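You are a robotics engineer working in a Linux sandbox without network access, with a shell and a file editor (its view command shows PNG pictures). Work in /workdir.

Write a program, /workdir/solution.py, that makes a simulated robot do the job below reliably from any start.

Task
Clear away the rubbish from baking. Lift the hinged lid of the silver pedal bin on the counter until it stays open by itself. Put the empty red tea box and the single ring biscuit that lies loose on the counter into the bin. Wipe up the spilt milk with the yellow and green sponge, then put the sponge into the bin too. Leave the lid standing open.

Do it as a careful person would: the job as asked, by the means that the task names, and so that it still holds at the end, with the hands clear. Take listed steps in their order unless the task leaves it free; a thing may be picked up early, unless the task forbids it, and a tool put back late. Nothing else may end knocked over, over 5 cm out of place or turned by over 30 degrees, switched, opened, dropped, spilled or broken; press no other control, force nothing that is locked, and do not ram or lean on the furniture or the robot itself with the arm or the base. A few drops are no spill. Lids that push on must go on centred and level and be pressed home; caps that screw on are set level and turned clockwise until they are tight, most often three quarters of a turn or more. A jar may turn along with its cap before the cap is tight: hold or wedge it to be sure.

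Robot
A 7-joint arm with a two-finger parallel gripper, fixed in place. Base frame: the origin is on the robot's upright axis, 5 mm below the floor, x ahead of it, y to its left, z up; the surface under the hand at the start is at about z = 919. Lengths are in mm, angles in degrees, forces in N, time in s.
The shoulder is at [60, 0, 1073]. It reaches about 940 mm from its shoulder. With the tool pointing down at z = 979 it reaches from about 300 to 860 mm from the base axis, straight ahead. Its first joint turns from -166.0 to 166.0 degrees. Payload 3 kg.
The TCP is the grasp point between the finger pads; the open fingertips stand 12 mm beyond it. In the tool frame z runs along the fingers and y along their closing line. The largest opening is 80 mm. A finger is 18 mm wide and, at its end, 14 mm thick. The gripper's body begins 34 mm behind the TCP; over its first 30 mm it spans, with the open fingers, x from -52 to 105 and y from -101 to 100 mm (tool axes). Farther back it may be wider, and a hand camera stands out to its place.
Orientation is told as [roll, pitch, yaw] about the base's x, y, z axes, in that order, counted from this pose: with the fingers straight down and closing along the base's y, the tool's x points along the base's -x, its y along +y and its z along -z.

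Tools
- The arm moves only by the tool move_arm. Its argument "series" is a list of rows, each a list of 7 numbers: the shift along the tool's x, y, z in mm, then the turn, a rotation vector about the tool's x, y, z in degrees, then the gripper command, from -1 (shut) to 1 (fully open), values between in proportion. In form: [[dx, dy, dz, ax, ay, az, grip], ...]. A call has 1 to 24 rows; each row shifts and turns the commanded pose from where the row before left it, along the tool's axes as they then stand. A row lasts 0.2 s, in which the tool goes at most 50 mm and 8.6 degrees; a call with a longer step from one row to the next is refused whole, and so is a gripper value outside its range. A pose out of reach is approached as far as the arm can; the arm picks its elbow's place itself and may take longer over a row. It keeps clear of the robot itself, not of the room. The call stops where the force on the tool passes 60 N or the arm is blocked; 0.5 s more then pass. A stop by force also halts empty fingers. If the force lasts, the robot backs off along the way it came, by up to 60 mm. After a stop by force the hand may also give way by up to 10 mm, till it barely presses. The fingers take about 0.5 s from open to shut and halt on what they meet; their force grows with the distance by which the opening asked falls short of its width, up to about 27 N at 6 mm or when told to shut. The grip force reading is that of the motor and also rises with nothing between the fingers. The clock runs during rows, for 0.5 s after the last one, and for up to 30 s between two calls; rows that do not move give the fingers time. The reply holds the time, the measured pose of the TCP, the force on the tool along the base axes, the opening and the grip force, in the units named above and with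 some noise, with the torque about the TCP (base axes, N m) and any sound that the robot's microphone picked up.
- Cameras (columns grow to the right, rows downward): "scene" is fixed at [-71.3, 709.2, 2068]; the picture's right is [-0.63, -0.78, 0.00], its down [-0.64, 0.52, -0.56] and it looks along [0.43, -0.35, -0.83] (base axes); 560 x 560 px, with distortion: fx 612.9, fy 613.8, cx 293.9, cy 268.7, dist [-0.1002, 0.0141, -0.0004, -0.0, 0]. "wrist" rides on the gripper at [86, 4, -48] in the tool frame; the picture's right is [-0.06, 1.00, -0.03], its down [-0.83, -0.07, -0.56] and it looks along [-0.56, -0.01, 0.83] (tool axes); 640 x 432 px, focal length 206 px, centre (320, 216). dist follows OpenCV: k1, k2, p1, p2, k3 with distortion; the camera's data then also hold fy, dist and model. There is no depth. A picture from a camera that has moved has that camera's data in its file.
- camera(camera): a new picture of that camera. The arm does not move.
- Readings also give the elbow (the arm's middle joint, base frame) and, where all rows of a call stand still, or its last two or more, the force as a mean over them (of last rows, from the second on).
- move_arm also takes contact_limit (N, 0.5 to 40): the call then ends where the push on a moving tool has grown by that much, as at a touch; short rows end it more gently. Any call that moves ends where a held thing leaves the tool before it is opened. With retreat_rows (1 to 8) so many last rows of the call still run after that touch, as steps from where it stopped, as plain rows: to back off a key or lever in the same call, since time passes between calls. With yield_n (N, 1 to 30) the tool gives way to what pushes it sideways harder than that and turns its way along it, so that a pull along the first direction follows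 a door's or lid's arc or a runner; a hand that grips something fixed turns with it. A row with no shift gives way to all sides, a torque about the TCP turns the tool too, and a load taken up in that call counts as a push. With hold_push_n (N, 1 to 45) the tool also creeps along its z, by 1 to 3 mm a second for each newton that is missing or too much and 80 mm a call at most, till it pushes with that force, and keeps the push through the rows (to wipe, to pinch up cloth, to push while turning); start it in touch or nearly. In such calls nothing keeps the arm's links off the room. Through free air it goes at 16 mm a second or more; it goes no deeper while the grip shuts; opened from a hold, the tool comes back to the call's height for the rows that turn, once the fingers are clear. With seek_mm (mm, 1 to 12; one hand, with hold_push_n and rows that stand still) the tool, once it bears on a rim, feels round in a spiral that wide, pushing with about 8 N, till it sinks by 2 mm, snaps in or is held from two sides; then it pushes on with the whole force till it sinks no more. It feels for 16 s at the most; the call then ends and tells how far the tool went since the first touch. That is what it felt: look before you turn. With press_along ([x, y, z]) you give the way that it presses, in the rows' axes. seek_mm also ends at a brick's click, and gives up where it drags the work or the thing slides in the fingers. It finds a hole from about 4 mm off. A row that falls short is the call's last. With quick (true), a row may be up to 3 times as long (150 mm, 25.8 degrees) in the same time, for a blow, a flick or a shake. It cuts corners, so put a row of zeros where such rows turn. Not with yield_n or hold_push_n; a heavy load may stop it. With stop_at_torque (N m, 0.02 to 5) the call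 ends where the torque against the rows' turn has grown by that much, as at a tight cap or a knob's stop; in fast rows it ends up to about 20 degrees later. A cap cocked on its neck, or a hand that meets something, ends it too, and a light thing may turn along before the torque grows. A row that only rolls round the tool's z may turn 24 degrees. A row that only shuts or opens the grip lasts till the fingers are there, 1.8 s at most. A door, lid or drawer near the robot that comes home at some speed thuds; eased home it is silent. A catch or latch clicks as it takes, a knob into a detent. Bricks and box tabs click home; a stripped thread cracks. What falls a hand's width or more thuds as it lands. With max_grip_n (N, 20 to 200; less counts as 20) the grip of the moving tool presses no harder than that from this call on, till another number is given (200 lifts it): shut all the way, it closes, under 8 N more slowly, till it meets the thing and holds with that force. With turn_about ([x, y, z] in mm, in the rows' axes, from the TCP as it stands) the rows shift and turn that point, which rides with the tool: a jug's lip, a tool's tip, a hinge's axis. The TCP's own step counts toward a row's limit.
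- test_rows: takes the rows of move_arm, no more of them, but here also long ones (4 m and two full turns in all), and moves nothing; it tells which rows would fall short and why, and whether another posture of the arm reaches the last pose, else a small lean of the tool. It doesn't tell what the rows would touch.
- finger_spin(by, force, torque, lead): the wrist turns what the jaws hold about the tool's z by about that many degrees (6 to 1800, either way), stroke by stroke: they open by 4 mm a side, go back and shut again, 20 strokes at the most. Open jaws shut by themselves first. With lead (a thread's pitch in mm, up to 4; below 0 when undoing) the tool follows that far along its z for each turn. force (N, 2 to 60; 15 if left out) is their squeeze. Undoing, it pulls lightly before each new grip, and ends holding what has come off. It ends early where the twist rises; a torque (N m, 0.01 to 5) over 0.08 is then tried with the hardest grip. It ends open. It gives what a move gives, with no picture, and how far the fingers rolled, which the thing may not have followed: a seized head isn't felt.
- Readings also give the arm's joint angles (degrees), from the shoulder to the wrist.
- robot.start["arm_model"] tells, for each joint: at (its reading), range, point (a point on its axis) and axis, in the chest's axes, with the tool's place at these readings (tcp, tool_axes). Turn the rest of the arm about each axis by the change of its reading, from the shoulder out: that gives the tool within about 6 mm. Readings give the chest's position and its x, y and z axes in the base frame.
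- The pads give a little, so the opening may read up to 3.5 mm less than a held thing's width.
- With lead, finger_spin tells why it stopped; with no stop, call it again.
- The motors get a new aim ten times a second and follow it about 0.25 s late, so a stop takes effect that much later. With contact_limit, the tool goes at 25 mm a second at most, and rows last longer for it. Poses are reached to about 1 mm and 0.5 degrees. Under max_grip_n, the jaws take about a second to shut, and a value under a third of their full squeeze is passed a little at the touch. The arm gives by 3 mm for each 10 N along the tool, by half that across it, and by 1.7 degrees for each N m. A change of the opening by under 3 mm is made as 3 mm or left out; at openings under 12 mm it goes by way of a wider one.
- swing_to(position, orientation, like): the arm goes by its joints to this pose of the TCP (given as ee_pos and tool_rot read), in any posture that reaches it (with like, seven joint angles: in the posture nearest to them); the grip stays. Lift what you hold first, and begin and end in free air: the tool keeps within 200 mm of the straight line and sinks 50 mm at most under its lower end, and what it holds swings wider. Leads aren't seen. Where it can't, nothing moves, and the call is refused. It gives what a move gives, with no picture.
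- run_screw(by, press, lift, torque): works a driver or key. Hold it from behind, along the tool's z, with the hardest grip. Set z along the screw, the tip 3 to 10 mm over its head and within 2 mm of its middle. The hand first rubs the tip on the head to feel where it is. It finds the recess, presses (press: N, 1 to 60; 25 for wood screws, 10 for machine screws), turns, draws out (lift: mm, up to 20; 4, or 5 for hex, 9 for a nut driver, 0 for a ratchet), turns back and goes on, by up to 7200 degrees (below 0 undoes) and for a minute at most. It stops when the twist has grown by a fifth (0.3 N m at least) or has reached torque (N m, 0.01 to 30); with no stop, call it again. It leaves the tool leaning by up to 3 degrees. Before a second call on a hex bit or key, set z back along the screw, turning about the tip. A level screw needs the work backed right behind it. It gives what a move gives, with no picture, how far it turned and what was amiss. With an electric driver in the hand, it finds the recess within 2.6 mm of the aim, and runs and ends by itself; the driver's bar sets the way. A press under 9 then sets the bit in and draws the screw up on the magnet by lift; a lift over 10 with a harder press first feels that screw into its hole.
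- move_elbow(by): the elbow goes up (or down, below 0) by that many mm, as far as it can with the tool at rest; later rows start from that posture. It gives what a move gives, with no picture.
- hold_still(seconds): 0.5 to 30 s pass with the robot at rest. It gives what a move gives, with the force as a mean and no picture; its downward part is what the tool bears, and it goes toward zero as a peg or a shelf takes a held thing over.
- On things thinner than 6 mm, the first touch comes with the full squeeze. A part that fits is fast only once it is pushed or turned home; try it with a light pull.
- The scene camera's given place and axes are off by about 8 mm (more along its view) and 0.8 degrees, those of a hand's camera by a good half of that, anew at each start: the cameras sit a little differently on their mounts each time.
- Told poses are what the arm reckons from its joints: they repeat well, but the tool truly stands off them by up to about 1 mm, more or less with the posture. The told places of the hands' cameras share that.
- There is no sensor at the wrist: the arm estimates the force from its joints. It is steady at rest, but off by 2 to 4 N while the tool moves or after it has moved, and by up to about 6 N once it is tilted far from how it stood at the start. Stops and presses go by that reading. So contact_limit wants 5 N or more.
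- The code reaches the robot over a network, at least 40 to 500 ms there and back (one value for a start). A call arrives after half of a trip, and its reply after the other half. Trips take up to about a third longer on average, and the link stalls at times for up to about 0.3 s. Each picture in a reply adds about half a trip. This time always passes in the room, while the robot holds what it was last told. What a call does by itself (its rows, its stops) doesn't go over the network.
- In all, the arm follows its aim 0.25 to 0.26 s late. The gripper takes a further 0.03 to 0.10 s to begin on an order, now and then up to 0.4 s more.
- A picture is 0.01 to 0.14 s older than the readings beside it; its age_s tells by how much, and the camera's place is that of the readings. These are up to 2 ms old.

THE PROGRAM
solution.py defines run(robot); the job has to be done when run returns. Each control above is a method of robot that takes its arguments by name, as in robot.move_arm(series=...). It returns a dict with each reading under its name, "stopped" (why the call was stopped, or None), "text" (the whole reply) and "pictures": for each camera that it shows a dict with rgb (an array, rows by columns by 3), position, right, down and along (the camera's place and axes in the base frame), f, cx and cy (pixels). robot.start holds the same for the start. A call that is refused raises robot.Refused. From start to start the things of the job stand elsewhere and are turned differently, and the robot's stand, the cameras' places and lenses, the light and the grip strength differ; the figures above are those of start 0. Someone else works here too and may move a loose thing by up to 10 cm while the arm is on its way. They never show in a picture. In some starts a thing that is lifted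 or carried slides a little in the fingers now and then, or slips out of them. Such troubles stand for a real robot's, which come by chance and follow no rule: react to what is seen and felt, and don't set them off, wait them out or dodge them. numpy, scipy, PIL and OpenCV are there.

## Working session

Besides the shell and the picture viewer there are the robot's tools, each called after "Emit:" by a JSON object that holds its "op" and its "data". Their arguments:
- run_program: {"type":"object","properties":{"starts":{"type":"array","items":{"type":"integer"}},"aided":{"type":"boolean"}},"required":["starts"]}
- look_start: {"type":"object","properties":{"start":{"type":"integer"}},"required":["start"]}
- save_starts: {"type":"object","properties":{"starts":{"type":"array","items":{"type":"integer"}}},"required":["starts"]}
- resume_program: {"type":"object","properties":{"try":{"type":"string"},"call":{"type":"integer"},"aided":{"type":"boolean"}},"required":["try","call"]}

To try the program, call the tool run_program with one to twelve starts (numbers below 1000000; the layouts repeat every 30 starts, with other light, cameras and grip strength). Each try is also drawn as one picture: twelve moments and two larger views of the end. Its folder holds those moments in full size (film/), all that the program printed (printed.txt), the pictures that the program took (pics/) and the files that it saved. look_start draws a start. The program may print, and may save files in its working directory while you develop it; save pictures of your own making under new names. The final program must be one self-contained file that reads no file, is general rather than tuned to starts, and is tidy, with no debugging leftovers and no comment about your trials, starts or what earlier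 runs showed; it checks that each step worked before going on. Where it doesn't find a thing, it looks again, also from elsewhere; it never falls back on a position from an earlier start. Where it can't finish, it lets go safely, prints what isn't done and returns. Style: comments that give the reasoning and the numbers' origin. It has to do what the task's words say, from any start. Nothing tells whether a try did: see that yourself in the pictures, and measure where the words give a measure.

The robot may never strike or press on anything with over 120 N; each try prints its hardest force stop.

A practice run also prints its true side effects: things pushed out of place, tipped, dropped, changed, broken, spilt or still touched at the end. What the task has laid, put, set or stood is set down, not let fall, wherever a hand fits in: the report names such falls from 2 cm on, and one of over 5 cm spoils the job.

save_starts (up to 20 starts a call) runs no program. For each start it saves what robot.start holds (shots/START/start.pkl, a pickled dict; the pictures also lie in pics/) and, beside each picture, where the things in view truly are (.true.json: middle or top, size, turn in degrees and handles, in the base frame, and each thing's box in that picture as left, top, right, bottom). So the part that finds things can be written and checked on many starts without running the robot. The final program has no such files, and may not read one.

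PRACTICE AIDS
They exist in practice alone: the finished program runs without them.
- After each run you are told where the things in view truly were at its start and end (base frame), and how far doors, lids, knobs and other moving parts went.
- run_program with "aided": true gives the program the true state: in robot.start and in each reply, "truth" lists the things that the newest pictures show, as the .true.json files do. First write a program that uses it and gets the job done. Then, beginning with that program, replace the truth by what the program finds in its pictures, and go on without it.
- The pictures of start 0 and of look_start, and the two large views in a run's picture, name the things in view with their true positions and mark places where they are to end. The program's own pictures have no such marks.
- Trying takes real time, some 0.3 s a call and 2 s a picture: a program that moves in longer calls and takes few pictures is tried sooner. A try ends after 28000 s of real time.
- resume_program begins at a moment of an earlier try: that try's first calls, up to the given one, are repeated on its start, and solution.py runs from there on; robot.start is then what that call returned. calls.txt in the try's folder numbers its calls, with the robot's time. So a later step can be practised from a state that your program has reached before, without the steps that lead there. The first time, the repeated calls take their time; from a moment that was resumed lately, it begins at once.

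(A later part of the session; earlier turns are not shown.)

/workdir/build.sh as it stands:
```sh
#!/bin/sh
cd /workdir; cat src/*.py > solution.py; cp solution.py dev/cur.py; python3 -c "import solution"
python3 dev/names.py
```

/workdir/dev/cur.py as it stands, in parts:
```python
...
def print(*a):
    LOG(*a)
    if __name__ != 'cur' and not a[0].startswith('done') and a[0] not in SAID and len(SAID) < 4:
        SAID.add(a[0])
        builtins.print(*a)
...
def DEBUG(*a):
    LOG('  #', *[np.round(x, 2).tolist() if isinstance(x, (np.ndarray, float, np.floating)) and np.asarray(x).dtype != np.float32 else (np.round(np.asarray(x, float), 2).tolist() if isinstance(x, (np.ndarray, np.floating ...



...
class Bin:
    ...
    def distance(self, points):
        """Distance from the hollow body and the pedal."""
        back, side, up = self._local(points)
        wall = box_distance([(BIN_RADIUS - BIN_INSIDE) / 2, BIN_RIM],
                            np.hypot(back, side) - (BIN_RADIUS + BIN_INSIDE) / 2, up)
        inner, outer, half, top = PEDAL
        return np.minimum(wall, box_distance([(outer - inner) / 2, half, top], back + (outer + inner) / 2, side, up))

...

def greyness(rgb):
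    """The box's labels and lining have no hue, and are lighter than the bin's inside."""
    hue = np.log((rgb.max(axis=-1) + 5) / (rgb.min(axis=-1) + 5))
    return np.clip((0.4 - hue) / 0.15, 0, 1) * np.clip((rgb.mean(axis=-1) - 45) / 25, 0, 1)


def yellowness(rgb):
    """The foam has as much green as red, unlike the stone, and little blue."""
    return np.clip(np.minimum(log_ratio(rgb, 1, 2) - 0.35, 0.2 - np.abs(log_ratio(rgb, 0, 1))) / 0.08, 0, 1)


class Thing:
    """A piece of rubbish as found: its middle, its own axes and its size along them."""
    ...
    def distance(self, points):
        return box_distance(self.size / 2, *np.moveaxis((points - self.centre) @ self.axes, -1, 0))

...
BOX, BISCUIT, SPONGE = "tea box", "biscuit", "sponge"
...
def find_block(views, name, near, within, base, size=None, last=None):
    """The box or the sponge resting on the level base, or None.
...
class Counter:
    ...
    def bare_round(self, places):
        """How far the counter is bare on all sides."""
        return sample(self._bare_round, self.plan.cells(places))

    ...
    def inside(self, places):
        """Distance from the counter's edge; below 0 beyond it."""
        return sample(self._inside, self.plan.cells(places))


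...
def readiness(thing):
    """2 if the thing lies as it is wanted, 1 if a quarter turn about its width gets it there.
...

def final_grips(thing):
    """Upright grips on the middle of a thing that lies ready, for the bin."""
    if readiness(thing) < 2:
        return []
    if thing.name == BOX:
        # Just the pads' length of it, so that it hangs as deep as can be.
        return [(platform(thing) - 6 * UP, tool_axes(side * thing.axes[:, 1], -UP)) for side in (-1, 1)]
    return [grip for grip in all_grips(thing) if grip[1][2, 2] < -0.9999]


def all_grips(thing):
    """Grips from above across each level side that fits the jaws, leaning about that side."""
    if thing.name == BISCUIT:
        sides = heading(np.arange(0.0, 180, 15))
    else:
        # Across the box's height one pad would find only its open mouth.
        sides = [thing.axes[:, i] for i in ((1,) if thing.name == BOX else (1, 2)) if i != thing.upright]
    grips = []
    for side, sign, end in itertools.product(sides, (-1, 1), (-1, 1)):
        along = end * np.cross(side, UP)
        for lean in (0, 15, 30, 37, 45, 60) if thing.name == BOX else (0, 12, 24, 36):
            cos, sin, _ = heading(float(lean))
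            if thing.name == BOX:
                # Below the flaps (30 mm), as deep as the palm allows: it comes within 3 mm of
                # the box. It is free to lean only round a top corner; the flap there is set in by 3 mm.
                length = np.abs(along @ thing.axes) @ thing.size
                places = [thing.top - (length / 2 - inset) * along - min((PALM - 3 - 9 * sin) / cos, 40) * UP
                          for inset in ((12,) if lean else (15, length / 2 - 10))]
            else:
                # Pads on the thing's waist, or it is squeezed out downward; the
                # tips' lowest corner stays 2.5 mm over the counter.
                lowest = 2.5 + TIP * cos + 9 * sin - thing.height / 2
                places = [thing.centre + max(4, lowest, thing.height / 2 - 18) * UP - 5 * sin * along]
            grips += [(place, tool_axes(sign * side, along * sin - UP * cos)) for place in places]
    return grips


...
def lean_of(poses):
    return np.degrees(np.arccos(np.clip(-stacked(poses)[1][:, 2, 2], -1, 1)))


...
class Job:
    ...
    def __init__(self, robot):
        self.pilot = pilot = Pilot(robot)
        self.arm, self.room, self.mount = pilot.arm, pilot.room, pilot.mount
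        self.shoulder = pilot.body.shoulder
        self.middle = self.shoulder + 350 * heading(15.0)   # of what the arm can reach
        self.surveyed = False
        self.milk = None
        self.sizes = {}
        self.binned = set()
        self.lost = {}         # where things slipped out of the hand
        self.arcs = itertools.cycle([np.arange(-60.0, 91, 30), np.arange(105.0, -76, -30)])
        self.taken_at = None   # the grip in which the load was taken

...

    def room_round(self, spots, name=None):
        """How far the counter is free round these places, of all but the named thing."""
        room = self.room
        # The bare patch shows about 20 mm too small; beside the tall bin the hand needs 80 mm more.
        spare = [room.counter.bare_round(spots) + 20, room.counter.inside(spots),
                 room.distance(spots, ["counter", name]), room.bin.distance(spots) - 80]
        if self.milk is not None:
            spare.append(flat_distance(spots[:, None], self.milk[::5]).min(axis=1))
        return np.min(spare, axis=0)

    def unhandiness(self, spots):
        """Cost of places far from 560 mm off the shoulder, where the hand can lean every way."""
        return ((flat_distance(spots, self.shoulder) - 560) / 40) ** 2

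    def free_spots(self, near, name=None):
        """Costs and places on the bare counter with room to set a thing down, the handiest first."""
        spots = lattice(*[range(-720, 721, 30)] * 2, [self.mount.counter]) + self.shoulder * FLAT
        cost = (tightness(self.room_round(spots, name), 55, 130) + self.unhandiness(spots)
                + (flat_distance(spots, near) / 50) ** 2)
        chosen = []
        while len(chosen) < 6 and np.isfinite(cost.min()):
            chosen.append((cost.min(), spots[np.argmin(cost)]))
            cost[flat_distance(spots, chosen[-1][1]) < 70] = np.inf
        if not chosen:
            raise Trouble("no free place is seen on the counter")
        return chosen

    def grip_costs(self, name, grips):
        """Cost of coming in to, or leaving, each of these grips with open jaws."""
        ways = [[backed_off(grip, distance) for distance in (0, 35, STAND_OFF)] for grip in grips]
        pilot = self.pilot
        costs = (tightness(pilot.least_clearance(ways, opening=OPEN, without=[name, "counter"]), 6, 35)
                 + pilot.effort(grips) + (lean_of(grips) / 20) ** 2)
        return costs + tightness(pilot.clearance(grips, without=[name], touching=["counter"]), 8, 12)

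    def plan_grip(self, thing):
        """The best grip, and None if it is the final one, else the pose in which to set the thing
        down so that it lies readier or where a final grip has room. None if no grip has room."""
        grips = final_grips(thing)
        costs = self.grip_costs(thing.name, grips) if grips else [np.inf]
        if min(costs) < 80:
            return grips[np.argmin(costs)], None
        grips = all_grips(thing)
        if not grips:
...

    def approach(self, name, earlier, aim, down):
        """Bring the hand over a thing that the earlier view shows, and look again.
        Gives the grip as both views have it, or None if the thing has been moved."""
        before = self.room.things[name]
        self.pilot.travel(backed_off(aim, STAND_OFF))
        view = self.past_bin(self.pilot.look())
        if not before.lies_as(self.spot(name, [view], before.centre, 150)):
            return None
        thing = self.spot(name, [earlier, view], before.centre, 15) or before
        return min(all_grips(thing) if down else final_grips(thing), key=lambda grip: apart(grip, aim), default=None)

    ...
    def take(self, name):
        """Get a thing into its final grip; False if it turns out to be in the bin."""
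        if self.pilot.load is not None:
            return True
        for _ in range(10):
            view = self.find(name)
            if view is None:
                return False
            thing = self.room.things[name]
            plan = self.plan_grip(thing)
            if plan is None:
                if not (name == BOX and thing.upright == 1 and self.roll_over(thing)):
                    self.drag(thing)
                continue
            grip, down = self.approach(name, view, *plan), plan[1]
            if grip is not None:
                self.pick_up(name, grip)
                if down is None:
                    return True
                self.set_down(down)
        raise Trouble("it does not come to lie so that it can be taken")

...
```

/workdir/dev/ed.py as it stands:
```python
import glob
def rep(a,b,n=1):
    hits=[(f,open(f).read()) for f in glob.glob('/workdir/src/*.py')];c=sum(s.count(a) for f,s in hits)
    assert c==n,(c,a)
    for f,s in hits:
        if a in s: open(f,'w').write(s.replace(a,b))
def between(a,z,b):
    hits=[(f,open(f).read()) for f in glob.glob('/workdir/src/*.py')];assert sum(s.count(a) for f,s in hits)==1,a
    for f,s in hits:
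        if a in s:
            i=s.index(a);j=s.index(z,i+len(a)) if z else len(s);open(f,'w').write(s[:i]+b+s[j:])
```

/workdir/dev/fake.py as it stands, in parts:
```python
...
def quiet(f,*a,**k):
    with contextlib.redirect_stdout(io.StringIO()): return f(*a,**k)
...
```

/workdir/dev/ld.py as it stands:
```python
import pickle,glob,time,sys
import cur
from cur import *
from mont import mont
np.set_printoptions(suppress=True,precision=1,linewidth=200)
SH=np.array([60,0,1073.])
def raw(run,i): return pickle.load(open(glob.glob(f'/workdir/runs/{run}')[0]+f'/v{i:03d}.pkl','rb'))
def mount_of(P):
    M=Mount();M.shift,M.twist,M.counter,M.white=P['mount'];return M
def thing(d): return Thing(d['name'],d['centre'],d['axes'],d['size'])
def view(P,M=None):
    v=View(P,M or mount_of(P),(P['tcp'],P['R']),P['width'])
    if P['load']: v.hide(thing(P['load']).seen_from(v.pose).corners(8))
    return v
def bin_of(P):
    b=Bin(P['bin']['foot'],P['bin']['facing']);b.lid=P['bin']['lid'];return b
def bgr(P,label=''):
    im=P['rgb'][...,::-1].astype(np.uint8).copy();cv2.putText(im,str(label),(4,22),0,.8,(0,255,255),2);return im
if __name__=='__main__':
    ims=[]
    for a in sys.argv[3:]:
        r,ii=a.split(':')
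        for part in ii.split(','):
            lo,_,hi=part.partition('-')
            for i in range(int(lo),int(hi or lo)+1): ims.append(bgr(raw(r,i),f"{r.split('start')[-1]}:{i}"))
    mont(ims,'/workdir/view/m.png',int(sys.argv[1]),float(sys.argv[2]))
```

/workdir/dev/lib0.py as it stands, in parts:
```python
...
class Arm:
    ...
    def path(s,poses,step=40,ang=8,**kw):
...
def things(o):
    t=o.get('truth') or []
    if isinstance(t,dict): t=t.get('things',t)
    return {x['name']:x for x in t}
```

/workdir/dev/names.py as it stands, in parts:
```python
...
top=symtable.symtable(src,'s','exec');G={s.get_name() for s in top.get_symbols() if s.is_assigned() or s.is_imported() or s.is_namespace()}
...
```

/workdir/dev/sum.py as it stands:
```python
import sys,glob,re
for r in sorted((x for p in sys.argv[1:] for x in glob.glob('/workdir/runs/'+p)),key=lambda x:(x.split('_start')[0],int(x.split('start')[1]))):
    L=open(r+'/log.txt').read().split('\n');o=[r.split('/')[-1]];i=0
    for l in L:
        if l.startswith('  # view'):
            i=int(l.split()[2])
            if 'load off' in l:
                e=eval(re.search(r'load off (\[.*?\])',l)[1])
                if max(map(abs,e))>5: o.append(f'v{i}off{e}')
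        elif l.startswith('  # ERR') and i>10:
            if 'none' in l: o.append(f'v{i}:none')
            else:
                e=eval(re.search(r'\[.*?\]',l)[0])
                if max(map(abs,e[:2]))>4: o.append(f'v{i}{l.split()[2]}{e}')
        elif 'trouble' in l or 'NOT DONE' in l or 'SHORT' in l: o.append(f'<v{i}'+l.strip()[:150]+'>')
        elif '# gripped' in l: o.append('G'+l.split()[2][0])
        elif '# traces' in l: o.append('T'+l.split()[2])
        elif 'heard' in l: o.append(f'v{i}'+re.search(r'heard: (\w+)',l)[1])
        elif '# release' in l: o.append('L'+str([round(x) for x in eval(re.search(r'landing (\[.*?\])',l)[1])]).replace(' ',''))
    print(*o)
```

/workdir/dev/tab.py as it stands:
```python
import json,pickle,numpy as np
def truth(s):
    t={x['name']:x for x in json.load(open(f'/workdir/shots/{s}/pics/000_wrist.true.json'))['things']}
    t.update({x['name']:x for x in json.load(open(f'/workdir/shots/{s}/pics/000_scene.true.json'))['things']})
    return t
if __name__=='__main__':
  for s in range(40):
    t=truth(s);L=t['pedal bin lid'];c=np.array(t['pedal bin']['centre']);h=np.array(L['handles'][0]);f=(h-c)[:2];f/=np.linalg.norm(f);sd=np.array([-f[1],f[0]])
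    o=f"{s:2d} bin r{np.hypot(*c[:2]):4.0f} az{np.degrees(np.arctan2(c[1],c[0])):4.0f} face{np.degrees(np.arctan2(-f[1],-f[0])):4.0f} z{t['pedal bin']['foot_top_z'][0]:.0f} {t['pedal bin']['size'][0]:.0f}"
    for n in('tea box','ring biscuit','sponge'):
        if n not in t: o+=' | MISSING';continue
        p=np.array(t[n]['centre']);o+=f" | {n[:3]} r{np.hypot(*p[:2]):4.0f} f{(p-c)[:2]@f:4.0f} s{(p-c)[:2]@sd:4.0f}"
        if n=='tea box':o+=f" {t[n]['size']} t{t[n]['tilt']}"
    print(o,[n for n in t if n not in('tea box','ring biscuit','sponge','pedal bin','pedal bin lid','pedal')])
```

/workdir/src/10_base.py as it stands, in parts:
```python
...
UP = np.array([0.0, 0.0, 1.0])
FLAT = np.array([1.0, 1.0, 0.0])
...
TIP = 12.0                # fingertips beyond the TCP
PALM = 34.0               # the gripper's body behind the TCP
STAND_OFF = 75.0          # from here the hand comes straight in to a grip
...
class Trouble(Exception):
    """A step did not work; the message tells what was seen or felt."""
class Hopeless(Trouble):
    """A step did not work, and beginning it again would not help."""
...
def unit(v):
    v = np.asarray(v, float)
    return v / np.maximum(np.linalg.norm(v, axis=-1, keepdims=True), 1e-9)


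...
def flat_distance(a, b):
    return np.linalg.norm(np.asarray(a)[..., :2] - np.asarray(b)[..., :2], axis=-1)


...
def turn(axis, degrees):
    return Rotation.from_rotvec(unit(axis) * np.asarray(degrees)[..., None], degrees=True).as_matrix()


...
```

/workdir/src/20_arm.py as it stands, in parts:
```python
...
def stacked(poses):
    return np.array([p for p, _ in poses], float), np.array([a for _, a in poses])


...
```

View /workdir/view/m.png

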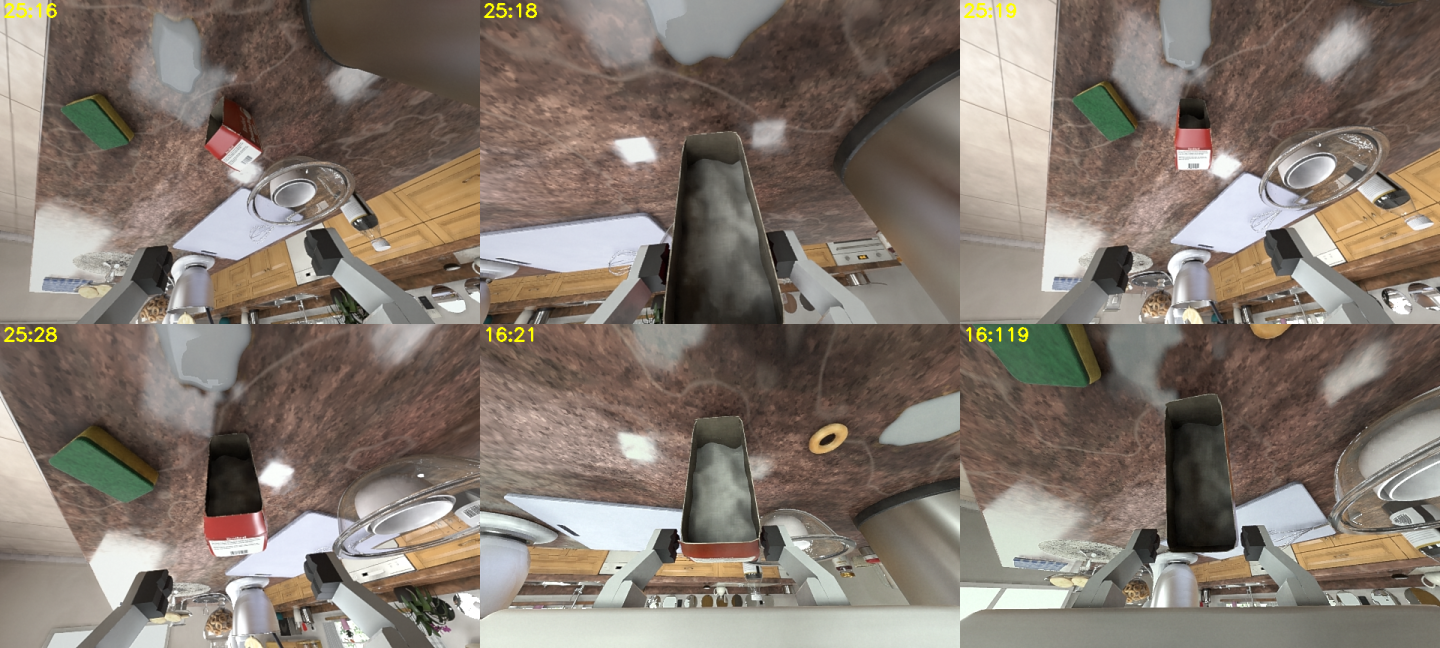

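```bash
cd /workdir && cat dev/t14.py; cat dev/t17.py
```

```text
from ld import *
import io,contextlib
name=sys.argv[1];pat=sys.argv[2:]
name={'box':BOX,'sponge':SPONGE}[name];E=[]
for r in sorted(x.split('/')[-1] for p in pat for x in glob.glob('/workdir/runs/'+p)):
    log=open(f'/workdir/runs/{r}/log.txt').read().split('\n');M=mount_of(raw(r,12));i=0;done=set()
    for l in log:
        if l.startswith('  # view'): i=int(l.split()[2])
        if l.startswith('  # ERR '+name) and i>10 and i not in done:
            done.add(i);P=raw(r,i);t=P['truth'][name];b=bin_of(P);c=np.array(t['centre']);v=view(P,M);base=M.counter
            if flat_distance(c,b.foot)<120:
                if name!=BOX: continue
                base+=24;V=[view(raw(r,i-1),M),v]
            else: V=[v.without(b.corners())]
            t0=time.time()
            with contextlib.redirect_stdout(io.StringIO()) as o: th=find_block(V,name,c+[20,20,0],200,base)
            if th is None: print(r,i,'NONE',o.getvalue().strip());continue
            e=np.r_[th.centre-c,th.size-t.get('size',[90,60,32]),(bearing(th.axes[:,0])-t.get('yaw',0)+90)%180-90 if t.get('tilt')==0 else 0];E.append(e)
            if np.abs(e[:3]).max()>3 or abs(e[6])>2: print(r,i,e,th.upright,t.get('tilt'),o.getvalue().strip().split(']',1)[1],round(time.time()-t0,2))
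E=np.array(E);print(len(E),np.median(E,0),np.sqrt((np.clip(E,-10,10)**2).mean(0)))
from fake import *
import io,contextlib
ims=[]
for r in sys.argv[1:]:
    with contextlib.redirect_stdout(io.StringIO()): J,P=job_at(r,12)
    C=J.room.counter;pl=C.plan;L=[v.from_above(pl) for v in J.views]
    im=np.nan_to_num(np.nanmedian([np.where(s[...,None],a,np.nan) for a,s in L],0))[...,::-1].clip(0,255).astype(np.uint8).copy()
    cs,_=cv2.findContours(C.bare.astype(np.uint8),cv2.RETR_LIST,1);cv2.drawContours(im,cs,-1,(0,255,0),1)
    cs,_=cv2.findContours((C._inside>0).astype(np.uint8),cv2.RETR_LIST,1);cv2.drawContours(im,cs,-1,(255,0,0),1)
    for k,s in enumerate(J.free_spots(J.room.things[BOX].centre)): cv2.putText(im,str(k),tuple(pl.cells(s).astype(int)),0,.6,(0,255,255),2)
    cv2.circle(im,tuple(pl.cells(SH).astype(int)),5,(0,0,255),-1)
    ims.append(im[:,160:720][::-1])
mont(ims,'/workdir/view/m.png',3,1)
```

```bash
cd /workdir && cat > /tmp/e.py <<'EOF'
import sys; sys.path.insert(0,'/workdir/dev')
from ed import *
rep("np.arange(105.0, -76, -30)","np.arange(75.0, -76, -30)")
between('def greyness(rgb)','def yellowness','''def greyness(rgb):
    """The box's labels and lining have no hue. In shadow they count less, being like the bin's inside."""
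    hue = np.log((rgb.max(axis=-1) + 15) / (rgb.min(axis=-1) + 15))
    return np.clip((0.38 - hue) / 0.15, 0, 1) * np.clip((rgb.mean(axis=-1) - 45) / 25, 0.5, 1)


''')
between('    def plan_grip(self','    def approach','''    def final_costs(self, things):
        """For each of these placings of one thing, the cost of its best final grip."""
        grips = [final_grips(thing) for thing in things]
        costs = iter(self.grip_costs(things[0].name, sum(grips, [])) if any(grips) else [])
        return np.array([min(itertools.islice(costs, len(some)), default=np.inf) for some in grips])

    def plan_grip(self, thing):
        """The best grip, and None if it is the final one, else the pose in which to set the
        thing down so that a final grip has room. None if there is no such grip."""
        if self.final_costs([thing])[0] < ROOMY:
            grips = final_grips(thing)
            return grips[np.argmin(self.grip_costs(thing.name, grips))], None
        grips = all_grips(thing)
        if not grips:
            return None
        # Deep grips hold best.
        costs = self.grip_costs(thing.name, grips) + 2 * (stacked(grips)[0][:, 2] - thing.top[2])
        best_grips = [(costs[index], grips[index]) for index in np.argsort(costs)[:8] if np.isfinite(costs[index])]
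        changes = [turn(UP, spin) @ tip for tip in tippings(thing) for spin in range(0, 360, 30)]
        placings = []
        for change, (cost, spot) in itertools.product(changes, self.free_spots(thing.centre, thing.name)):
            height = np.abs(change @ thing.axes)[2] @ thing.size
            placings.append((cost, change, Thing(thing.name, spot + height / 2 * UP, change @ thing.axes, thing.size)))
        options = []
        for (cost, change, placed), final in zip(placings, self.final_costs([placed for _, _, placed in placings])):
            # Seen straight into its dark mouth, the box shows little of itself.
            facing = max(placed.axes[:, 2] @ unit((self.shoulder - placed.centre) * FLAT), 0)
            # Short of a final grip, it helps to bring the thing to a better place.
            if final < ROOMY / 2 or flat_distance(placed.centre, thing.centre) > 60 or placed.upright != thing.upright:
                cost += (final if final < ROOMY / 2 else 300) + 15 * facing ** 2 - 100 * readiness(placed)
                options += [(cost + more, (place, axes), (placed.centre + change @ (place - thing.centre), change @ axes))
                            for more, (place, axes) in best_grips if (change @ axes)[2, 2] < 0.01]
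        if not options:
            return None
        costs, grips, downs = zip(*options)
        costs = costs + self.grip_costs(thing.name, downs)
        DEBUG('plan', costs.min(), lean_of([grips[np.argmin(costs)], downs[np.argmin(costs)]]), downs[np.argmin(costs)][0])
        return (grips[np.argmin(costs)], downs[np.argmin(costs)]) if np.isfinite(costs.min()) else None

''')
rep('''def final_grips(thing):''','''def tippings(thing):
    """No turn, and the quarter turns about the thing's width that leave it readier."""
    turns = turn(thing.axes[:, 1], np.array([-90.0, 90.0]))
    return [np.eye(3)] + [tip for tip in turns if thing.upright != 1
                          and readiness(Thing(thing.name, thing.centre, tip @ thing.axes, thing.size)) > readiness(thing)]


def final_grips(thing):''')
rep('''        along = end * np.cross(side, UP)
''','''        along = end * np.cross(side, UP)
        if thing.name == BOX and along @ thing.axes[:, 2] < -0.9:
            continue   # that corner of the standing box is all flap
''')
rep('''PALM = 34.0 ''','''ROOMY = 80.0              # cost up to which a grip is taken: about 10 mm to spare
PALM = 34.0 ''')
rep("while len(chosen) < 6 and","while len(chosen) < 10 and")
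EOF
python3 /tmp/e.py && cd dev && python3 t14.py box '029*' 030_start7 030_start29 | tail -12; cd .. && ./build.sh; cd dev;  python3 t14.py box '029*' 030_start7 030_start29 | tail -12
sed -i 's/for k,s in enumerate(J.free_spots(J.room.things\[BOX\].centre))/for k,(_,s) in enumerate(J.free_spots(J.room.things[BOX].centre,BOX))/' t17.py; python3 t17.py 030_start25 030_start16 2>/dev/null
cat > t22.py <<'EOF'
from fake import *
for r,i in (('030_start25',14),('030_start16',14),('029_start10',14),('029_start10',19),('029_start5',14),('029_start1',14)):
    J,P=quiet(job_at,r,i);t=time.time();J.plan_grip(J.room.things[BOX]);print(r,J.room.things[BOX].centre,time.time()-t)
r='030_start25';M=mount_of(raw(r,12))
for i in (19,28,30,32,35):
    P=raw(r,i);c=np.array(P['truth'][BOX]['centre']);th=find_block([view(P,M)],BOX,c,200,M.counter);print(i,th and th.centre-c)
EOF
python3 t22.py
```

```text
029_start5 16 [-4.8 -1.1  0.2 -5.5 -2.3  1.1  1.5] 2 0  0.53
029_start5 18 [-3.2  2.7  2.2 -4.6 -1.9  5.   1. ] 2 0  0.66
029_start7 14 NONE # tea box 0 [0, 0, 0]
029_start7 29 [ 19.7  60.4 -35.2 -15.8  -7.1  -2.    0. ] 2 90  0.61
029_start8 13 [-3.2 -3.1  1.6 -8.4 -3.8  4.  -1. ] 2 0  0.66
029_start8 19 [ 3.8 -1.1 -2.5 -3.1 -1.3  0.   0. ] 0 90  0.57
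029_start9 14 [ 3.3 -2.2  0.6 -6.2 -3.2  0.9 -0.5] 2 0  0.63
030_start29 14 NONE # tea box 0 [0, 0, 0]
030_start7 14 [ 4.5 -1.5  0.6 -7.  -3.   1.9  0. ] 2 0  0.57
030_start7 16 [30.3 -1.9  0.1  0.9  0.7  6.3  0. ] 0 90  0.6
030_start7 23 NONE # tea box 0.35 [0.35, 0.0, 0.34]
56 [-0.6  0.1 -0.2 -0.9 -0.2  1.8  0. ] [3.  2.3 1.9 3.7 1.9 2.9 0.5]
029_start5 14 [-3.5 -0.9  0.4 -4.6 -1.9  1.6  1. ] 2 0  0.49
029_start5 15 [-3.7  2.3  1.2 -5.5 -2.3  3.   1. ] 2 0  0.55
029_start5 16 [-4.8 -1.1  0.2 -5.5 -2.3  1.1  1.5] 2 0  0.51
029_start5 18 [-3.2  2.7  2.2 -4.6 -1.9  5.   1. ] 2 0  0.68
029_start7 14 NONE # tea box 0 [0, 0, 0]
029_start7 29 [ 19.7  60.4 -35.2 -15.8  -7.1  -2.    0. ] 2 90  0.63
029_start8 13 [-3.2 -3.1  1.8 -8.4 -3.8  4.4 -1. ] 2 0  0.65
029_start8 19 [ 3.8 -1.1 -2.5 -3.1 -1.3  0.   0. ] 0 90  0.55
029_start9 14 [ 3.3 -2.2  0.6 -6.2 -3.2  0.9 -0.5] 2 0  0.63
030_start29 14 NONE # tea box 0 [0, 0, 0]
030_start7 14 [ 4.  -1.   0.4 -6.1 -2.6  1.4  0. ] 2 0  0.58
57 [-0.6 -0.  -0.2 -0.6 -0.2  1.6  0. ] [2.6 2.2 2.  3.6 1.8 2.8 0.5]
  # plan -53.18 [0.0, 90.0] [513.52, 267.47, 985.47]
030_start25 [683.1 467.8 946.4] 0.1132655143737793
  # plan -162.34 [60.0, 30.0] [420.03, -420.42, 1035.86]
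030_start16 [ 673.5 -638.8  946.4] 0.0863194465637207
  # plan -205.72 [60.0, 30.0] [628.52, 422.11, 1034.36]
029_start10 [768.8 450.6 947.4] 0.14606904983520508
  # plan -168.27 [0.0, 90.0] [633.07, 414.57, 1030.82]
029_start10 [623.2 481.7 947.2] 0.11080670356750488
  # plan -237.65 [60.0, 30.0] [720.96, -87.17, 1048.66]
029_start5 [ 762.2 -112.   953.1] 0.21031928062438965
  # plan -233.52 [60.0, 30.0] [422.15, -418.03, 1047.35]
029_start1 [ 466.6 -434.6  949. ] 0.19453883171081543
  # tea box 0.49 [0.38, 0.0, 0.49]
19 [-1.4  0.4 -0.9]
  # tea box 0.58 [0.42, 0.43, 0.58]
28 [-0.   1.2 -1.8]
  # tea box 0.47 [0.47, 0.47, 0.3]
30 [152.7  89.4 -31.5]
  # tea box 0.51 [0.51, 0.44, 0.33]
32 [163.8  72.3 -31. ]
  # tea box 0.5 [0.3, 0.0, 0.5]
35 [-0.5 -0.7 -3.1]
```

View /workdir/view/m.png

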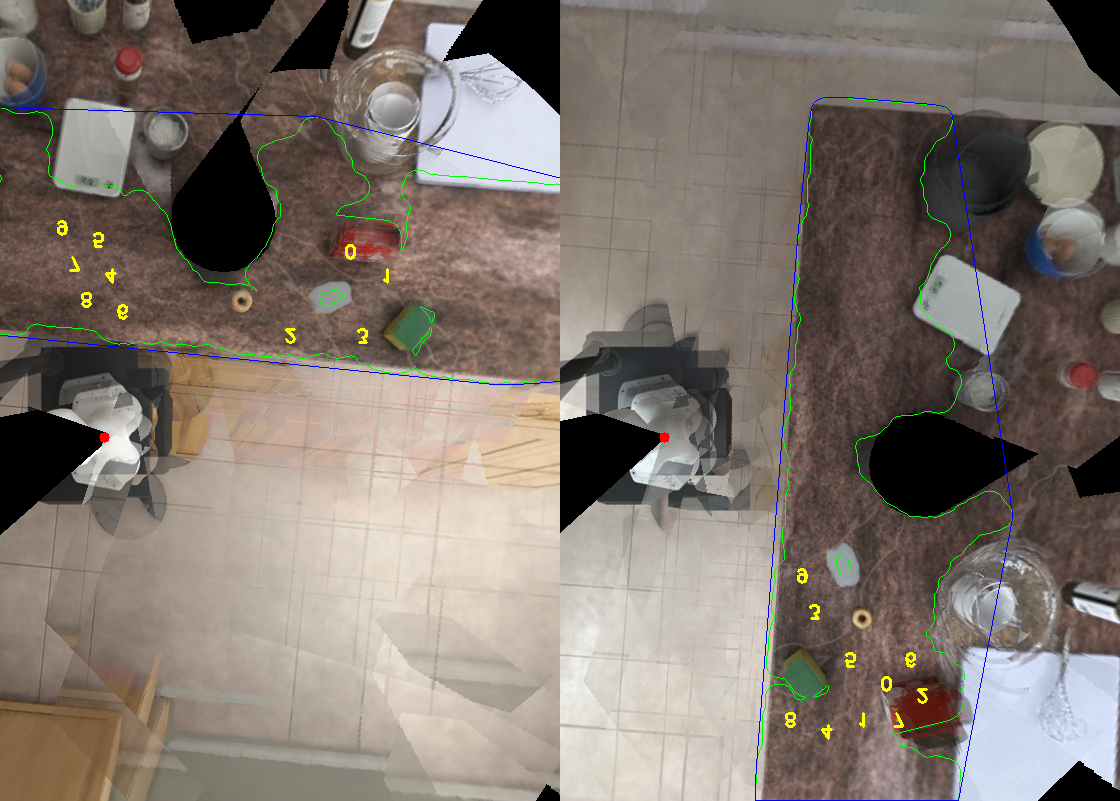

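```bash
cd /workdir && cat > /tmp/e.py <<'EOF'
import sys; sys.path.insert(0,'/workdir/dev')
from ed import *
between('    def room_round(self','    def unhandiness','''    def room_round(self, spots, name=None):
        """How free the counter is round these places, of all but the named thing:
        55 is just enough to stand the box there, 130 is plenty."""
        room = self.room
        low = room.distance(spots, ["counter", name])
        if self.milk is not None:
            low = np.minimum(low, flat_distance(spots[:, None], self.milk[::5]).min(axis=1))
        # The bare patch shows about 20 mm too small. Low things count least; beside
        # the tall bin the hand needs more room, and what falls over the edge is lost.
        return np.min([room.counter.bare_round(spots) + 20, 1.5 * low - 25,
                       room.bin.distance(spots) - 80, 0.8 * room.counter.inside(spots)], axis=0)

''')
rep('raise Trouble("it does not come to lie','raise Hopeless("it does not come to lie')
EOF
python3 /tmp/e.py && ./build.sh; cd dev; python3 t22.py | head -12
```

```text
  # plan -35.43 [0.0, 90.0] [541.72, 266.01, 985.47]
030_start25 [683.1 467.8 946.4] 0.1154942512512207
  # plan -178.11 [60.0, 30.0] [450.03, -450.42, 1035.86]
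030_start16 [ 673.5 -638.8  946.4] 0.0923008918762207
  # plan -205.25 [60.0, 30.0] [658.52, 452.11, 1034.36]
029_start10 [768.8 450.6 947.4] 0.1465318202972412
  # plan -162.11 [0.0, 90.0] [663.07, 444.57, 1030.82]
029_start10 [623.2 481.7 947.2] 0.11551117897033691
  # plan -233.94 [60.0, 30.0] [750.96, -57.17, 1048.66]
029_start5 [ 762.2 -112.   953.1] 0.22551846504211426
  # plan -234.88 [60.0, 30.0] [452.15, -418.03, 1047.35]
029_start1 [ 466.6 -434.6  949. ] 0.20635175704956055
```

Emit:
{"op": "run_program", "data": {"starts": [25,16,10,11,12], "aided": true}}

```text
start 25: the program ran to its end; ended at 383 s after 156 calls; force stops 0; side effects: none; picture: runs/031_start25/film.png
truly, at the start (base frame, mm): pedal bin lid middle [357.0, 542.0, 1275.0], turned to -0.0 degrees (shut 0.0, open 94.0); ring biscuit middle [402.0, 336.0, 918.0], turned -61.0 degrees; pedal bin middle [357.0, 543.0, 1084.0], turned -8.0 degrees; tea box middle [685.0, 470.0, 948.0], turned 175.0 degrees; sponge middle [807.0, 271.0, 928.0]
truly, at the end (base frame, mm): pedal bin lid middle [377.0, 680.0, 1387.0], turned to 89.7 degrees (shut 0.0, open 94.0); pedal bin middle [357.0, 543.0, 1084.0], turned -8.0 degrees; sponge middle [375.0, 548.0, 1095.0]
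truly, parts that move: pedal bin lid turns from 0 (shut) to 94 (open) degrees: -0 at the start, -0 to 89.7 on the way, 89.7 at the end; pedal turns from 0 (shut) to 6 (open) degrees: -0 at the start, -0 to -0 on the way, -0 at the end; kitchen scale tare button slides from 0 (shut) to 2 (open) mm: -0 at the start, -0 to -0 on the way, -0 at the end; dial turns from 0 (shut) to 355 (open) degrees: 0 at the start, 0 to 0 on the way, 0 at the end

start 16: the program ran to its end; ended at 390 s after 142 calls; force stops 0; side effects: none; picture: runs/031_start16/film.png
truly, at the start (base frame, mm): pedal bin lid middle [700.0, -70.0, 1268.0], turned to -0.0 degrees (shut 0.0, open 94.0); ring biscuit middle [550.0, -449.0, 911.0], turned 86.0 degrees; pedal bin middle [701.0, -70.0, 1078.0], turned -93.0 degrees; tea box middle [674.0, -639.0, 945.0], turned -168.0 degrees; sponge middle [408.0, -580.0, 922.0]; pedal middle [551.0, -62.0, 944.0], turned to -0.0 degrees (shut 0.0, open 6.0)
truly, at the end (base frame, mm): pedal bin lid middle [840.0, -77.0, 1380.0], turned to 90.0 degrees (shut 0.0, open 94.0); pedal bin middle [701.0, -70.0, 1078.0], turned -93.0 degrees; tea box middle [708.0, -67.0, 1001.0], turned -98.0 degrees; sponge middle [698.0, -78.0, 1101.0]
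truly, parts that move: pedal bin lid turns from 0 (shut) to 94 (open) degrees: -0 at the start, -0 to 90 on the way, 90 at the end; pedal turns from 0 (shut) to 6 (open) degrees: -0 at the start, -0 to -0 on the way, -0 at the end

start 10: the program ran to its end; ended at 376 s after 165 calls; force stops 0; side effects: none; picture: runs/031_start10/film.png
truly, at the start (base frame, mm): pedal bin lid middle [173.0, 674.0, 1273.0], turned to -0.0 degrees (shut 0.0, open 94.0); ring biscuit middle [380.0, 369.0, 917.0], turned -64.0 degrees; pedal bin middle [173.0, 675.0, 1083.0], turned 1.0 degrees; tea box middle [772.0, 450.0, 948.0], turned 65.0 degrees; sponge middle [608.0, 558.0, 926.0]
truly, at the end (base frame, mm): pedal bin lid middle [170.0, 815.0, 1385.0], turned to 90.5 degrees (shut 0.0, open 94.0); pedal bin middle [173.0, 675.0, 1083.0], turned 1.0 degrees; tea box middle [188.0, 652.0, 1003.0], turned -25.0 degrees; sponge middle [190.0, 663.0, 1102.0]
truly, parts that move: pedal bin lid turns from 0 (shut) to 94 (open) degrees: -0 at the start, -0 to 90.5 on the way, 90.5 at the end; pedal turns from 0 (shut) to 6 (open) degrees: -0 at the start, -0 to -0 on the way, -0 at the end; kitchen scale tare button slides from 0 (shut) to 2 (open) mm: -0 at the start, -0 to -0 on the way, -0 at the end; spice drawer slides from 0 (shut) to 380 (open) mm: 0 at the start, 0 to 0 on the way, 0 at the end

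start 11: the program ran to its end; ended at 357 s after 144 calls; force stops 0; side effects: none; picture: runs/031_start11/film.png
truly, at the start (base frame, mm): pedal bin lid middle [375.0, 509.0, 1284.0], turned to -0.0 degrees (shut 0.0, open 94.0); ring biscuit middle [291.0, 298.0, 927.0], turned -10.0 degrees; pedal bin middle [375.0, 510.0, 1093.0], turned -35.0 degrees; tea box middle [706.0, -11.0, 960.0], turned -20.0 degrees; sponge middle [566.0, 274.0, 937.0]
truly, at the end (base frame, mm): pedal bin lid middle [455.0, 625.0, 1395.0], turned to 90.4 degrees (shut 0.0, open 94.0); pedal bin middle [375.0, 510.0, 1093.0], turned -35.0 degrees; sponge middle [376.0, 503.0, 1114.0]
truly, parts that move: pedal bin lid turns from 0 (shut) to 94 (open) degrees: -0 at the start, -0 to 90.4 on the way, 90.4 at the end; pedal turns from 0 (shut) to 6 (open) degrees: -0 at the start, -0 to -0 on the way, -0 at the end; spice drawer slides from 0 (shut) to 380 (open) mm: 0 at the start, 0 to 0 on the way, 0 at the end; kitchen scale tare button slides from 0 (shut) to 2 (open) mm: -0 at the start, -0 to -0 on the way, -0 at the end

start 12: the program ran to its end; ended at 355 s after 145 calls; force stops 0; side effects: none; picture: runs/031_start12/film.png
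truly, at the start (base frame, mm): pedal bin lid middle [75.0, 639.0, 1273.0], turned to -0.0 degrees (shut 0.0, open 94.0); ring biscuit middle [121.0, 445.0, 916.0], turned -105.0 degrees; pedal bin middle [76.0, 640.0, 1082.0], turned -24.0 degrees; tea box middle [714.0, 426.0, 950.0], turned 20.0 degrees; sponge middle [555.0, 454.0, 926.0]
truly, at the end (base frame, mm): pedal bin lid middle [132.0, 768.0, 1385.0], turned to 90.3 degrees (shut 0.0, open 94.0); pedal bin middle [76.0, 640.0, 1082.0], turned -24.0 degrees; sponge middle [69.0, 629.0, 1102.0]
truly, parts that move: pedal bin lid turns from 0 (shut) to 94 (open) degrees: -0 at the start, -0 to 90.3 on the way, 90.3 at the end; pedal turns from 0 (shut) to 6 (open) degrees: -0 at the start, -0 to -0 on the way, -0 at the end; spice drawer slides from 0 (shut) to 380 (open) mm: 0 at the start, 0 to 0 on the way, 0 at the end; napkin drawer slides from 0 (shut) to 380 (open) mm: 0 at the start, 0 to 0 on the way, 0 at the end; dial turns from 0 (shut) to 355 (open) degrees: 0 at the start, 0 to 0 on the way, 0 at the end; kitchen scale tare button slides from 0 (shut) to 2 (open) mm: -0 at the start, -0 to -0 on the way, -0 at the end
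```

```bash
cd /workdir; python3 dev/sum.py '031*' | cut -c1-600
```

```text
031_start10 Gt Gt L[0,0,24] Gb L[17,-15,161] v27bin[-3.5, -7.38, 0.45] L[17,-15,161] L[16,-16,161] Gs Gs T0.0 L[16,-12,177]
031_start11 Gt Gt L[0,0,24] Gb L[0,-4,168] Gs T0.0 L[0,-8,185]
031_start12 Gt Gt L[0,0,24] v20off[-0.1, -0.8, 6.1] v21off[-1.0, -0.9, 5.2] Gb L[-9,-8,166] Gs T0.0 L[-7,-10,182]
031_start16 Gt Gt L[0,0,24] Gb L[-3,-3,168] v31biscuit[0.08, -4.78, 3.46] Gs T0.0 L[-2,-7,185]
031_start25 Gt Gt L[0,0,24] Gb L[26,8,153] v27bin[-2.73, -4.77, -0.48] Gs Gs T0.0 L[22,4,170]
```

Emit:
{"op": "run_program", "data": {"starts": [13,14,15,17,18,19], "aided": true}}

```text
start 13: the program ran to its end; ended at 382 s after 151 calls; force stops 0; side effects: none; picture: runs/032_start13/film.png
truly, at the start (base frame, mm): pedal bin lid middle [453.0, 468.0, 1270.0], turned to -0.0 degrees (shut 0.0, open 94.0); ring biscuit middle [457.0, 229.0, 913.0], turned -139.0 degrees; pedal bin middle [454.0, 468.0, 1079.0], turned -55.0 degrees; tea box middle [681.0, 124.0, 946.0], turned 21.0 degrees; sponge middle [742.0, -15.0, 923.0]
truly, at the end (base frame, mm): pedal bin lid middle [568.0, 549.0, 1382.0], turned to 90.1 degrees (shut 0.0, open 94.0); pedal bin middle [454.0, 468.0, 1079.0], turned -55.0 degrees; sponge middle [464.0, 458.0, 1097.0]
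truly, parts that move: pedal bin lid turns from 0 (shut) to 94 (open) degrees: -0 at the start, -0 to 90.1 on the way, 90.1 at the end; pedal turns from 0 (shut) to 6 (open) degrees: -0 at the start, -0 to -0 on the way, -0 at the end; spice drawer slides from 0 (shut) to 380 (open) mm: 0 at the start, 0 to 0 on the way, 0 at the end; kitchen scale tare button slides from 0 (shut) to 2 (open) mm: -0 at the start, -0 to -0 on the way, -0 at the end; dial turns from 0 (shut) to 355 (open) degrees: -0 at the start, -0 to -0 on the way, -0 at the end

start 14: the program ran to its end; ended at 455 s after 190 calls; force stops 0; side effects: none; picture: runs/032_start14/film.png
truly, at the start (base frame, mm): pedal bin lid middle [330.0, 495.0, 1285.0], turned to -0.0 degrees (shut 0.0, open 94.0); ring biscuit middle [342.0, 145.0, 928.0], turned 51.0 degrees; pedal bin middle [330.0, 496.0, 1094.0], turned -28.0 degrees; tea box middle [683.0, -35.0, 963.0], turned -100.0 degrees; sponge middle [480.0, 44.0, 938.0]
truly, at the end (base frame, mm): pedal bin lid middle [396.0, 619.0, 1396.0], turned to 90.3 degrees (shut 0.0, open 94.0); pedal bin middle [330.0, 496.0, 1094.0], turned -28.0 degrees; tea box middle [336.0, 504.0, 1020.0], turned 59.0 degrees; sponge middle [328.0, 495.0, 1124.0]
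truly, parts that move: pedal bin lid turns from 0 (shut) to 94 (open) degrees: -0 at the start, -0 to 90.3 on the way, 90.3 at the end; pedal turns from 0 (shut) to 6 (open) degrees: -0 at the start, -0 to -0 on the way, -0 at the end; kitchen scale tare button slides from 0 (shut) to 2 (open) mm: -0 at the start, -0 to -0 on the way, -0 at the end; spice drawer slides from 0 (shut) to 380 (open) mm: 0 at the start, 0 to 0 on the way, 0 at the end

start 15: the program ran to its end; ended at 351 s after 145 calls; force stops 0; side effects: none; picture: runs/032_start15/film.png
truly, at the start (base frame, mm): pedal bin lid middle [289.0, 603.0, 1272.0], turned to -0.0 degrees (shut 0.0, open 94.0); ring biscuit middle [467.0, 380.0, 916.0], turned -147.0 degrees; pedal bin middle [290.0, 604.0, 1081.0], turned -52.0 degrees; tea box middle [515.0, 261.0, 947.0], turned 172.0 degrees; sponge middle [555.0, 105.0, 925.0]
truly, at the end (base frame, mm): pedal bin lid middle [400.0, 688.0, 1384.0], turned to 89.6 degrees (shut 0.0, open 94.0); pedal bin middle [290.0, 604.0, 1081.0], turned -52.0 degrees; sponge middle [290.0, 612.0, 1113.0]
truly, parts that move: pedal bin lid turns from 0 (shut) to 94 (open) degrees: -0 at the start, -0 to 89.6 on the way, 89.6 at the end; pedal turns from 0 (shut) to 6 (open) degrees: -0 at the start, -0 to -0 on the way, -0 at the end; spice drawer slides from 0 (shut) to 380 (open) mm: 0 at the start, 0 to 0 on the way, 0 at the end; kitchen scale tare button slides from 0 (shut) to 2 (open) mm: -0 at the start, -0 to -0 on the way, -0 at the end

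start 17: the program ran to its end; ended at 342 s after 149 calls; force stops 0; side effects: none; picture: runs/032_start17/film.png
truly, at the start (base frame, mm): pedal bin lid middle [476.0, 490.0, 1277.0], turned to -0.0 degrees (shut 0.0, open 94.0); ring biscuit middle [699.0, 81.0, 921.0], turned 118.0 degrees; pedal bin middle [476.0, 491.0, 1087.0], turned -32.0 degrees; tea box middle [797.0, -39.0, 954.0], turned -135.0 degrees; sponge middle [606.0, -28.0, 930.0]
truly, at the end (base frame, mm): pedal bin lid middle [550.0, 609.0, 1389.0], turned to 89.8 degrees (shut 0.0, open 94.0); pedal bin middle [476.0, 491.0, 1087.0], turned -32.0 degrees; tea box middle [472.0, 504.0, 1009.0], turned 27.0 degrees; sponge middle [468.0, 492.0, 1110.0]
truly, parts that move: pedal bin lid turns from 0 (shut) to 94 (open) degrees: -0 at the start, -0 to 89.8 on the way, 89.8 at the end; pedal turns from 0 (shut) to 6 (open) degrees: -0 at the start, -0 to -0 on the way, -0 at the end; kitchen scale tare button slides from 0 (shut) to 2 (open) mm: -0 at the start, -0 to -0 on the way, -0 at the end; dial turns from 0 (shut) to 355 (open) degrees: 0 at the start, 0 to 0 on the way, 0 at the end

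start 18: the program ran to its end; ended at 326 s after 139 calls; force stops 0; side effects: none; picture: runs/032_start18/film.png
truly, at the start (base frame, mm): pedal bin lid middle [481.0, 511.0, 1279.0], turned to -0.0 degrees (shut 0.0, open 94.0); ring biscuit middle [693.0, 283.0, 922.0], turned -144.0 degrees; pedal bin middle [482.0, 512.0, 1088.0], turned -60.0 degrees; tea box middle [754.0, 8.0, 955.0], turned -177.0 degrees; sponge middle [481.0, 82.0, 932.0]
truly, at the end (base frame, mm): pedal bin lid middle [604.0, 581.0, 1391.0], turned to 90.5 degrees (shut 0.0, open 94.0); pedal bin middle [482.0, 512.0, 1088.0], turned -60.0 degrees; sponge middle [483.0, 507.0, 1116.0]
truly, parts that move: pedal bin lid turns from 0 (shut) to 94 (open) degrees: -0 at the start, -0 to 90.5 on the way, 90.5 at the end; pedal turns from 0 (shut) to 6 (open) degrees: -0 at the start, -0 to -0 on the way, -0 at the end; kitchen scale tare button slides from 0 (shut) to 2 (open) mm: -0 at the start, -0 to -0 on the way, -0 at the end; dial turns from 0 (shut) to 355 (open) degrees: -0 at the start, -0 to -0 on the way, -0 at the end; spice drawer slides from 0 (shut) to 380 (open) mm: 0 at the start, 0 to 0 on the way, 0 at the end

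start 19: the program ran to its end; ended at 548 s after 226 calls; force stops 0; side effects: none; picture: runs/032_start19/film.png
truly, at the start (base frame, mm): pedal bin lid middle [663.0, 73.0, 1268.0], turned to -0.0 degrees (shut 0.0, open 94.0); ring biscuit middle [620.0, -304.0, 912.0], turned 119.0 degrees; pedal bin middle [664.0, 73.0, 1078.0], turned -76.0 degrees; tea box middle [402.0, -398.0, 947.0], turned 107.0 degrees; sponge middle [541.0, -539.0, 922.0]; pedal middle [518.0, 38.0, 944.0], turned to -0.0 degrees (shut 0.0, open 6.0); kitchen scale tare button middle [620.0, 336.0, 924.0], slid to -0.0 (shut 0.0, open 2.0)
truly, at the end (base frame, mm): pedal bin lid middle [799.0, 106.0, 1380.0], turned to 90.0 degrees (shut 0.0, open 94.0); pedal bin middle [664.0, 73.0, 1078.0], turned -76.0 degrees; sponge middle [665.0, 79.0, 1106.0]
truly, parts that move: pedal bin lid turns from 0 (shut) to 94 (open) degrees: -0 at the start, -0 to 90 on the way, 90 at the end; pedal turns from 0 (shut) to 6 (open) degrees: -0 at the start, -0 to -0 on the way, -0 at the end; kitchen scale tare button slides from 0 (shut) to 2 (open) mm: -0 at the start, -0 to -0 on the way, -0 at the end; spice drawer slides from 0 (shut) to 380 (open) mm: 0 at the start, 0 to 0 on the way, 0 at the end; dial turns from 0 (shut) to 355 (open) degrees: 0 at the start, 0 to 0 on the way, 0 at the end
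  trouble: the bin is not seen
```

```bash
cd /workdir; python3 dev/sum.py '032*' | cut -c1-600
```

```text
032_start13 Gt Gt L[0,0,24] Gb L[9,-6,164] Gs T0.0 L[10,-10,180]
032_start14 Gt v17tea[9.17, -5.32, -8.95] v19tea[10.02, -5.95, -9.09] v21tea[8.83, -5.09, -9.12] v23tea[8.57, -6.07, -9.16] v25tea[9.35, -6.11, -9.23] v27tea[8.48, -4.79, -8.95] v29tea[8.61, -6.8, -9.19] Gt Gt L[0,0,24] Gb L[0,-1,174] Gs T0.0 L[-2,0,191] v55bin[0.75, -4.48, 0.88]
032_start15 Gt v16tea[1.86, -4.34, -0.78] v17tea[0.86, -5.34, 0.27] v17tea[1.11, -5.21, 0.04] Gt L[0,0,24] v19bin[3.85, -4.02, -0.52] v23tea[-0.67, -4.25, 0.12] Gb L[-2,11,175] v27bin[2.35, -4.27, -0.52] v31biscuit[1.35, -4.77, 2.0] Gs T0.0 L[-2,9,192] v38bin[1.98, -5.27, -0.52]
032_start17 Gt Gt L[0,0,24] Gb L[-7,3,168] Gs T0.0 L[-8,0,186]
032_start18 Gt Gt L[0,0,24] Gb L[3,0,172] v31biscuit[-0.93, -6.65, 4.41] Gs T0.0 L[0,-4,191]
032_start19 Gt Gt L[0,0,24] Gb L[8,6,172] Gs T0.0 L[4,8,189] <v38trouble: the bin is not seen> Gs L[4,8,189] <v42trouble: the bin is not seen> Gs L[4,8,189] <v46trouble: the bin is not seen> Gs L[4,8,189] <v50trouble: the bin is not seen> Gs L[4,8,189] <v54trouble: the bin is not seen> Gs L[4,8,189] v58bin[-4.23, 0.12, -0.31]
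```

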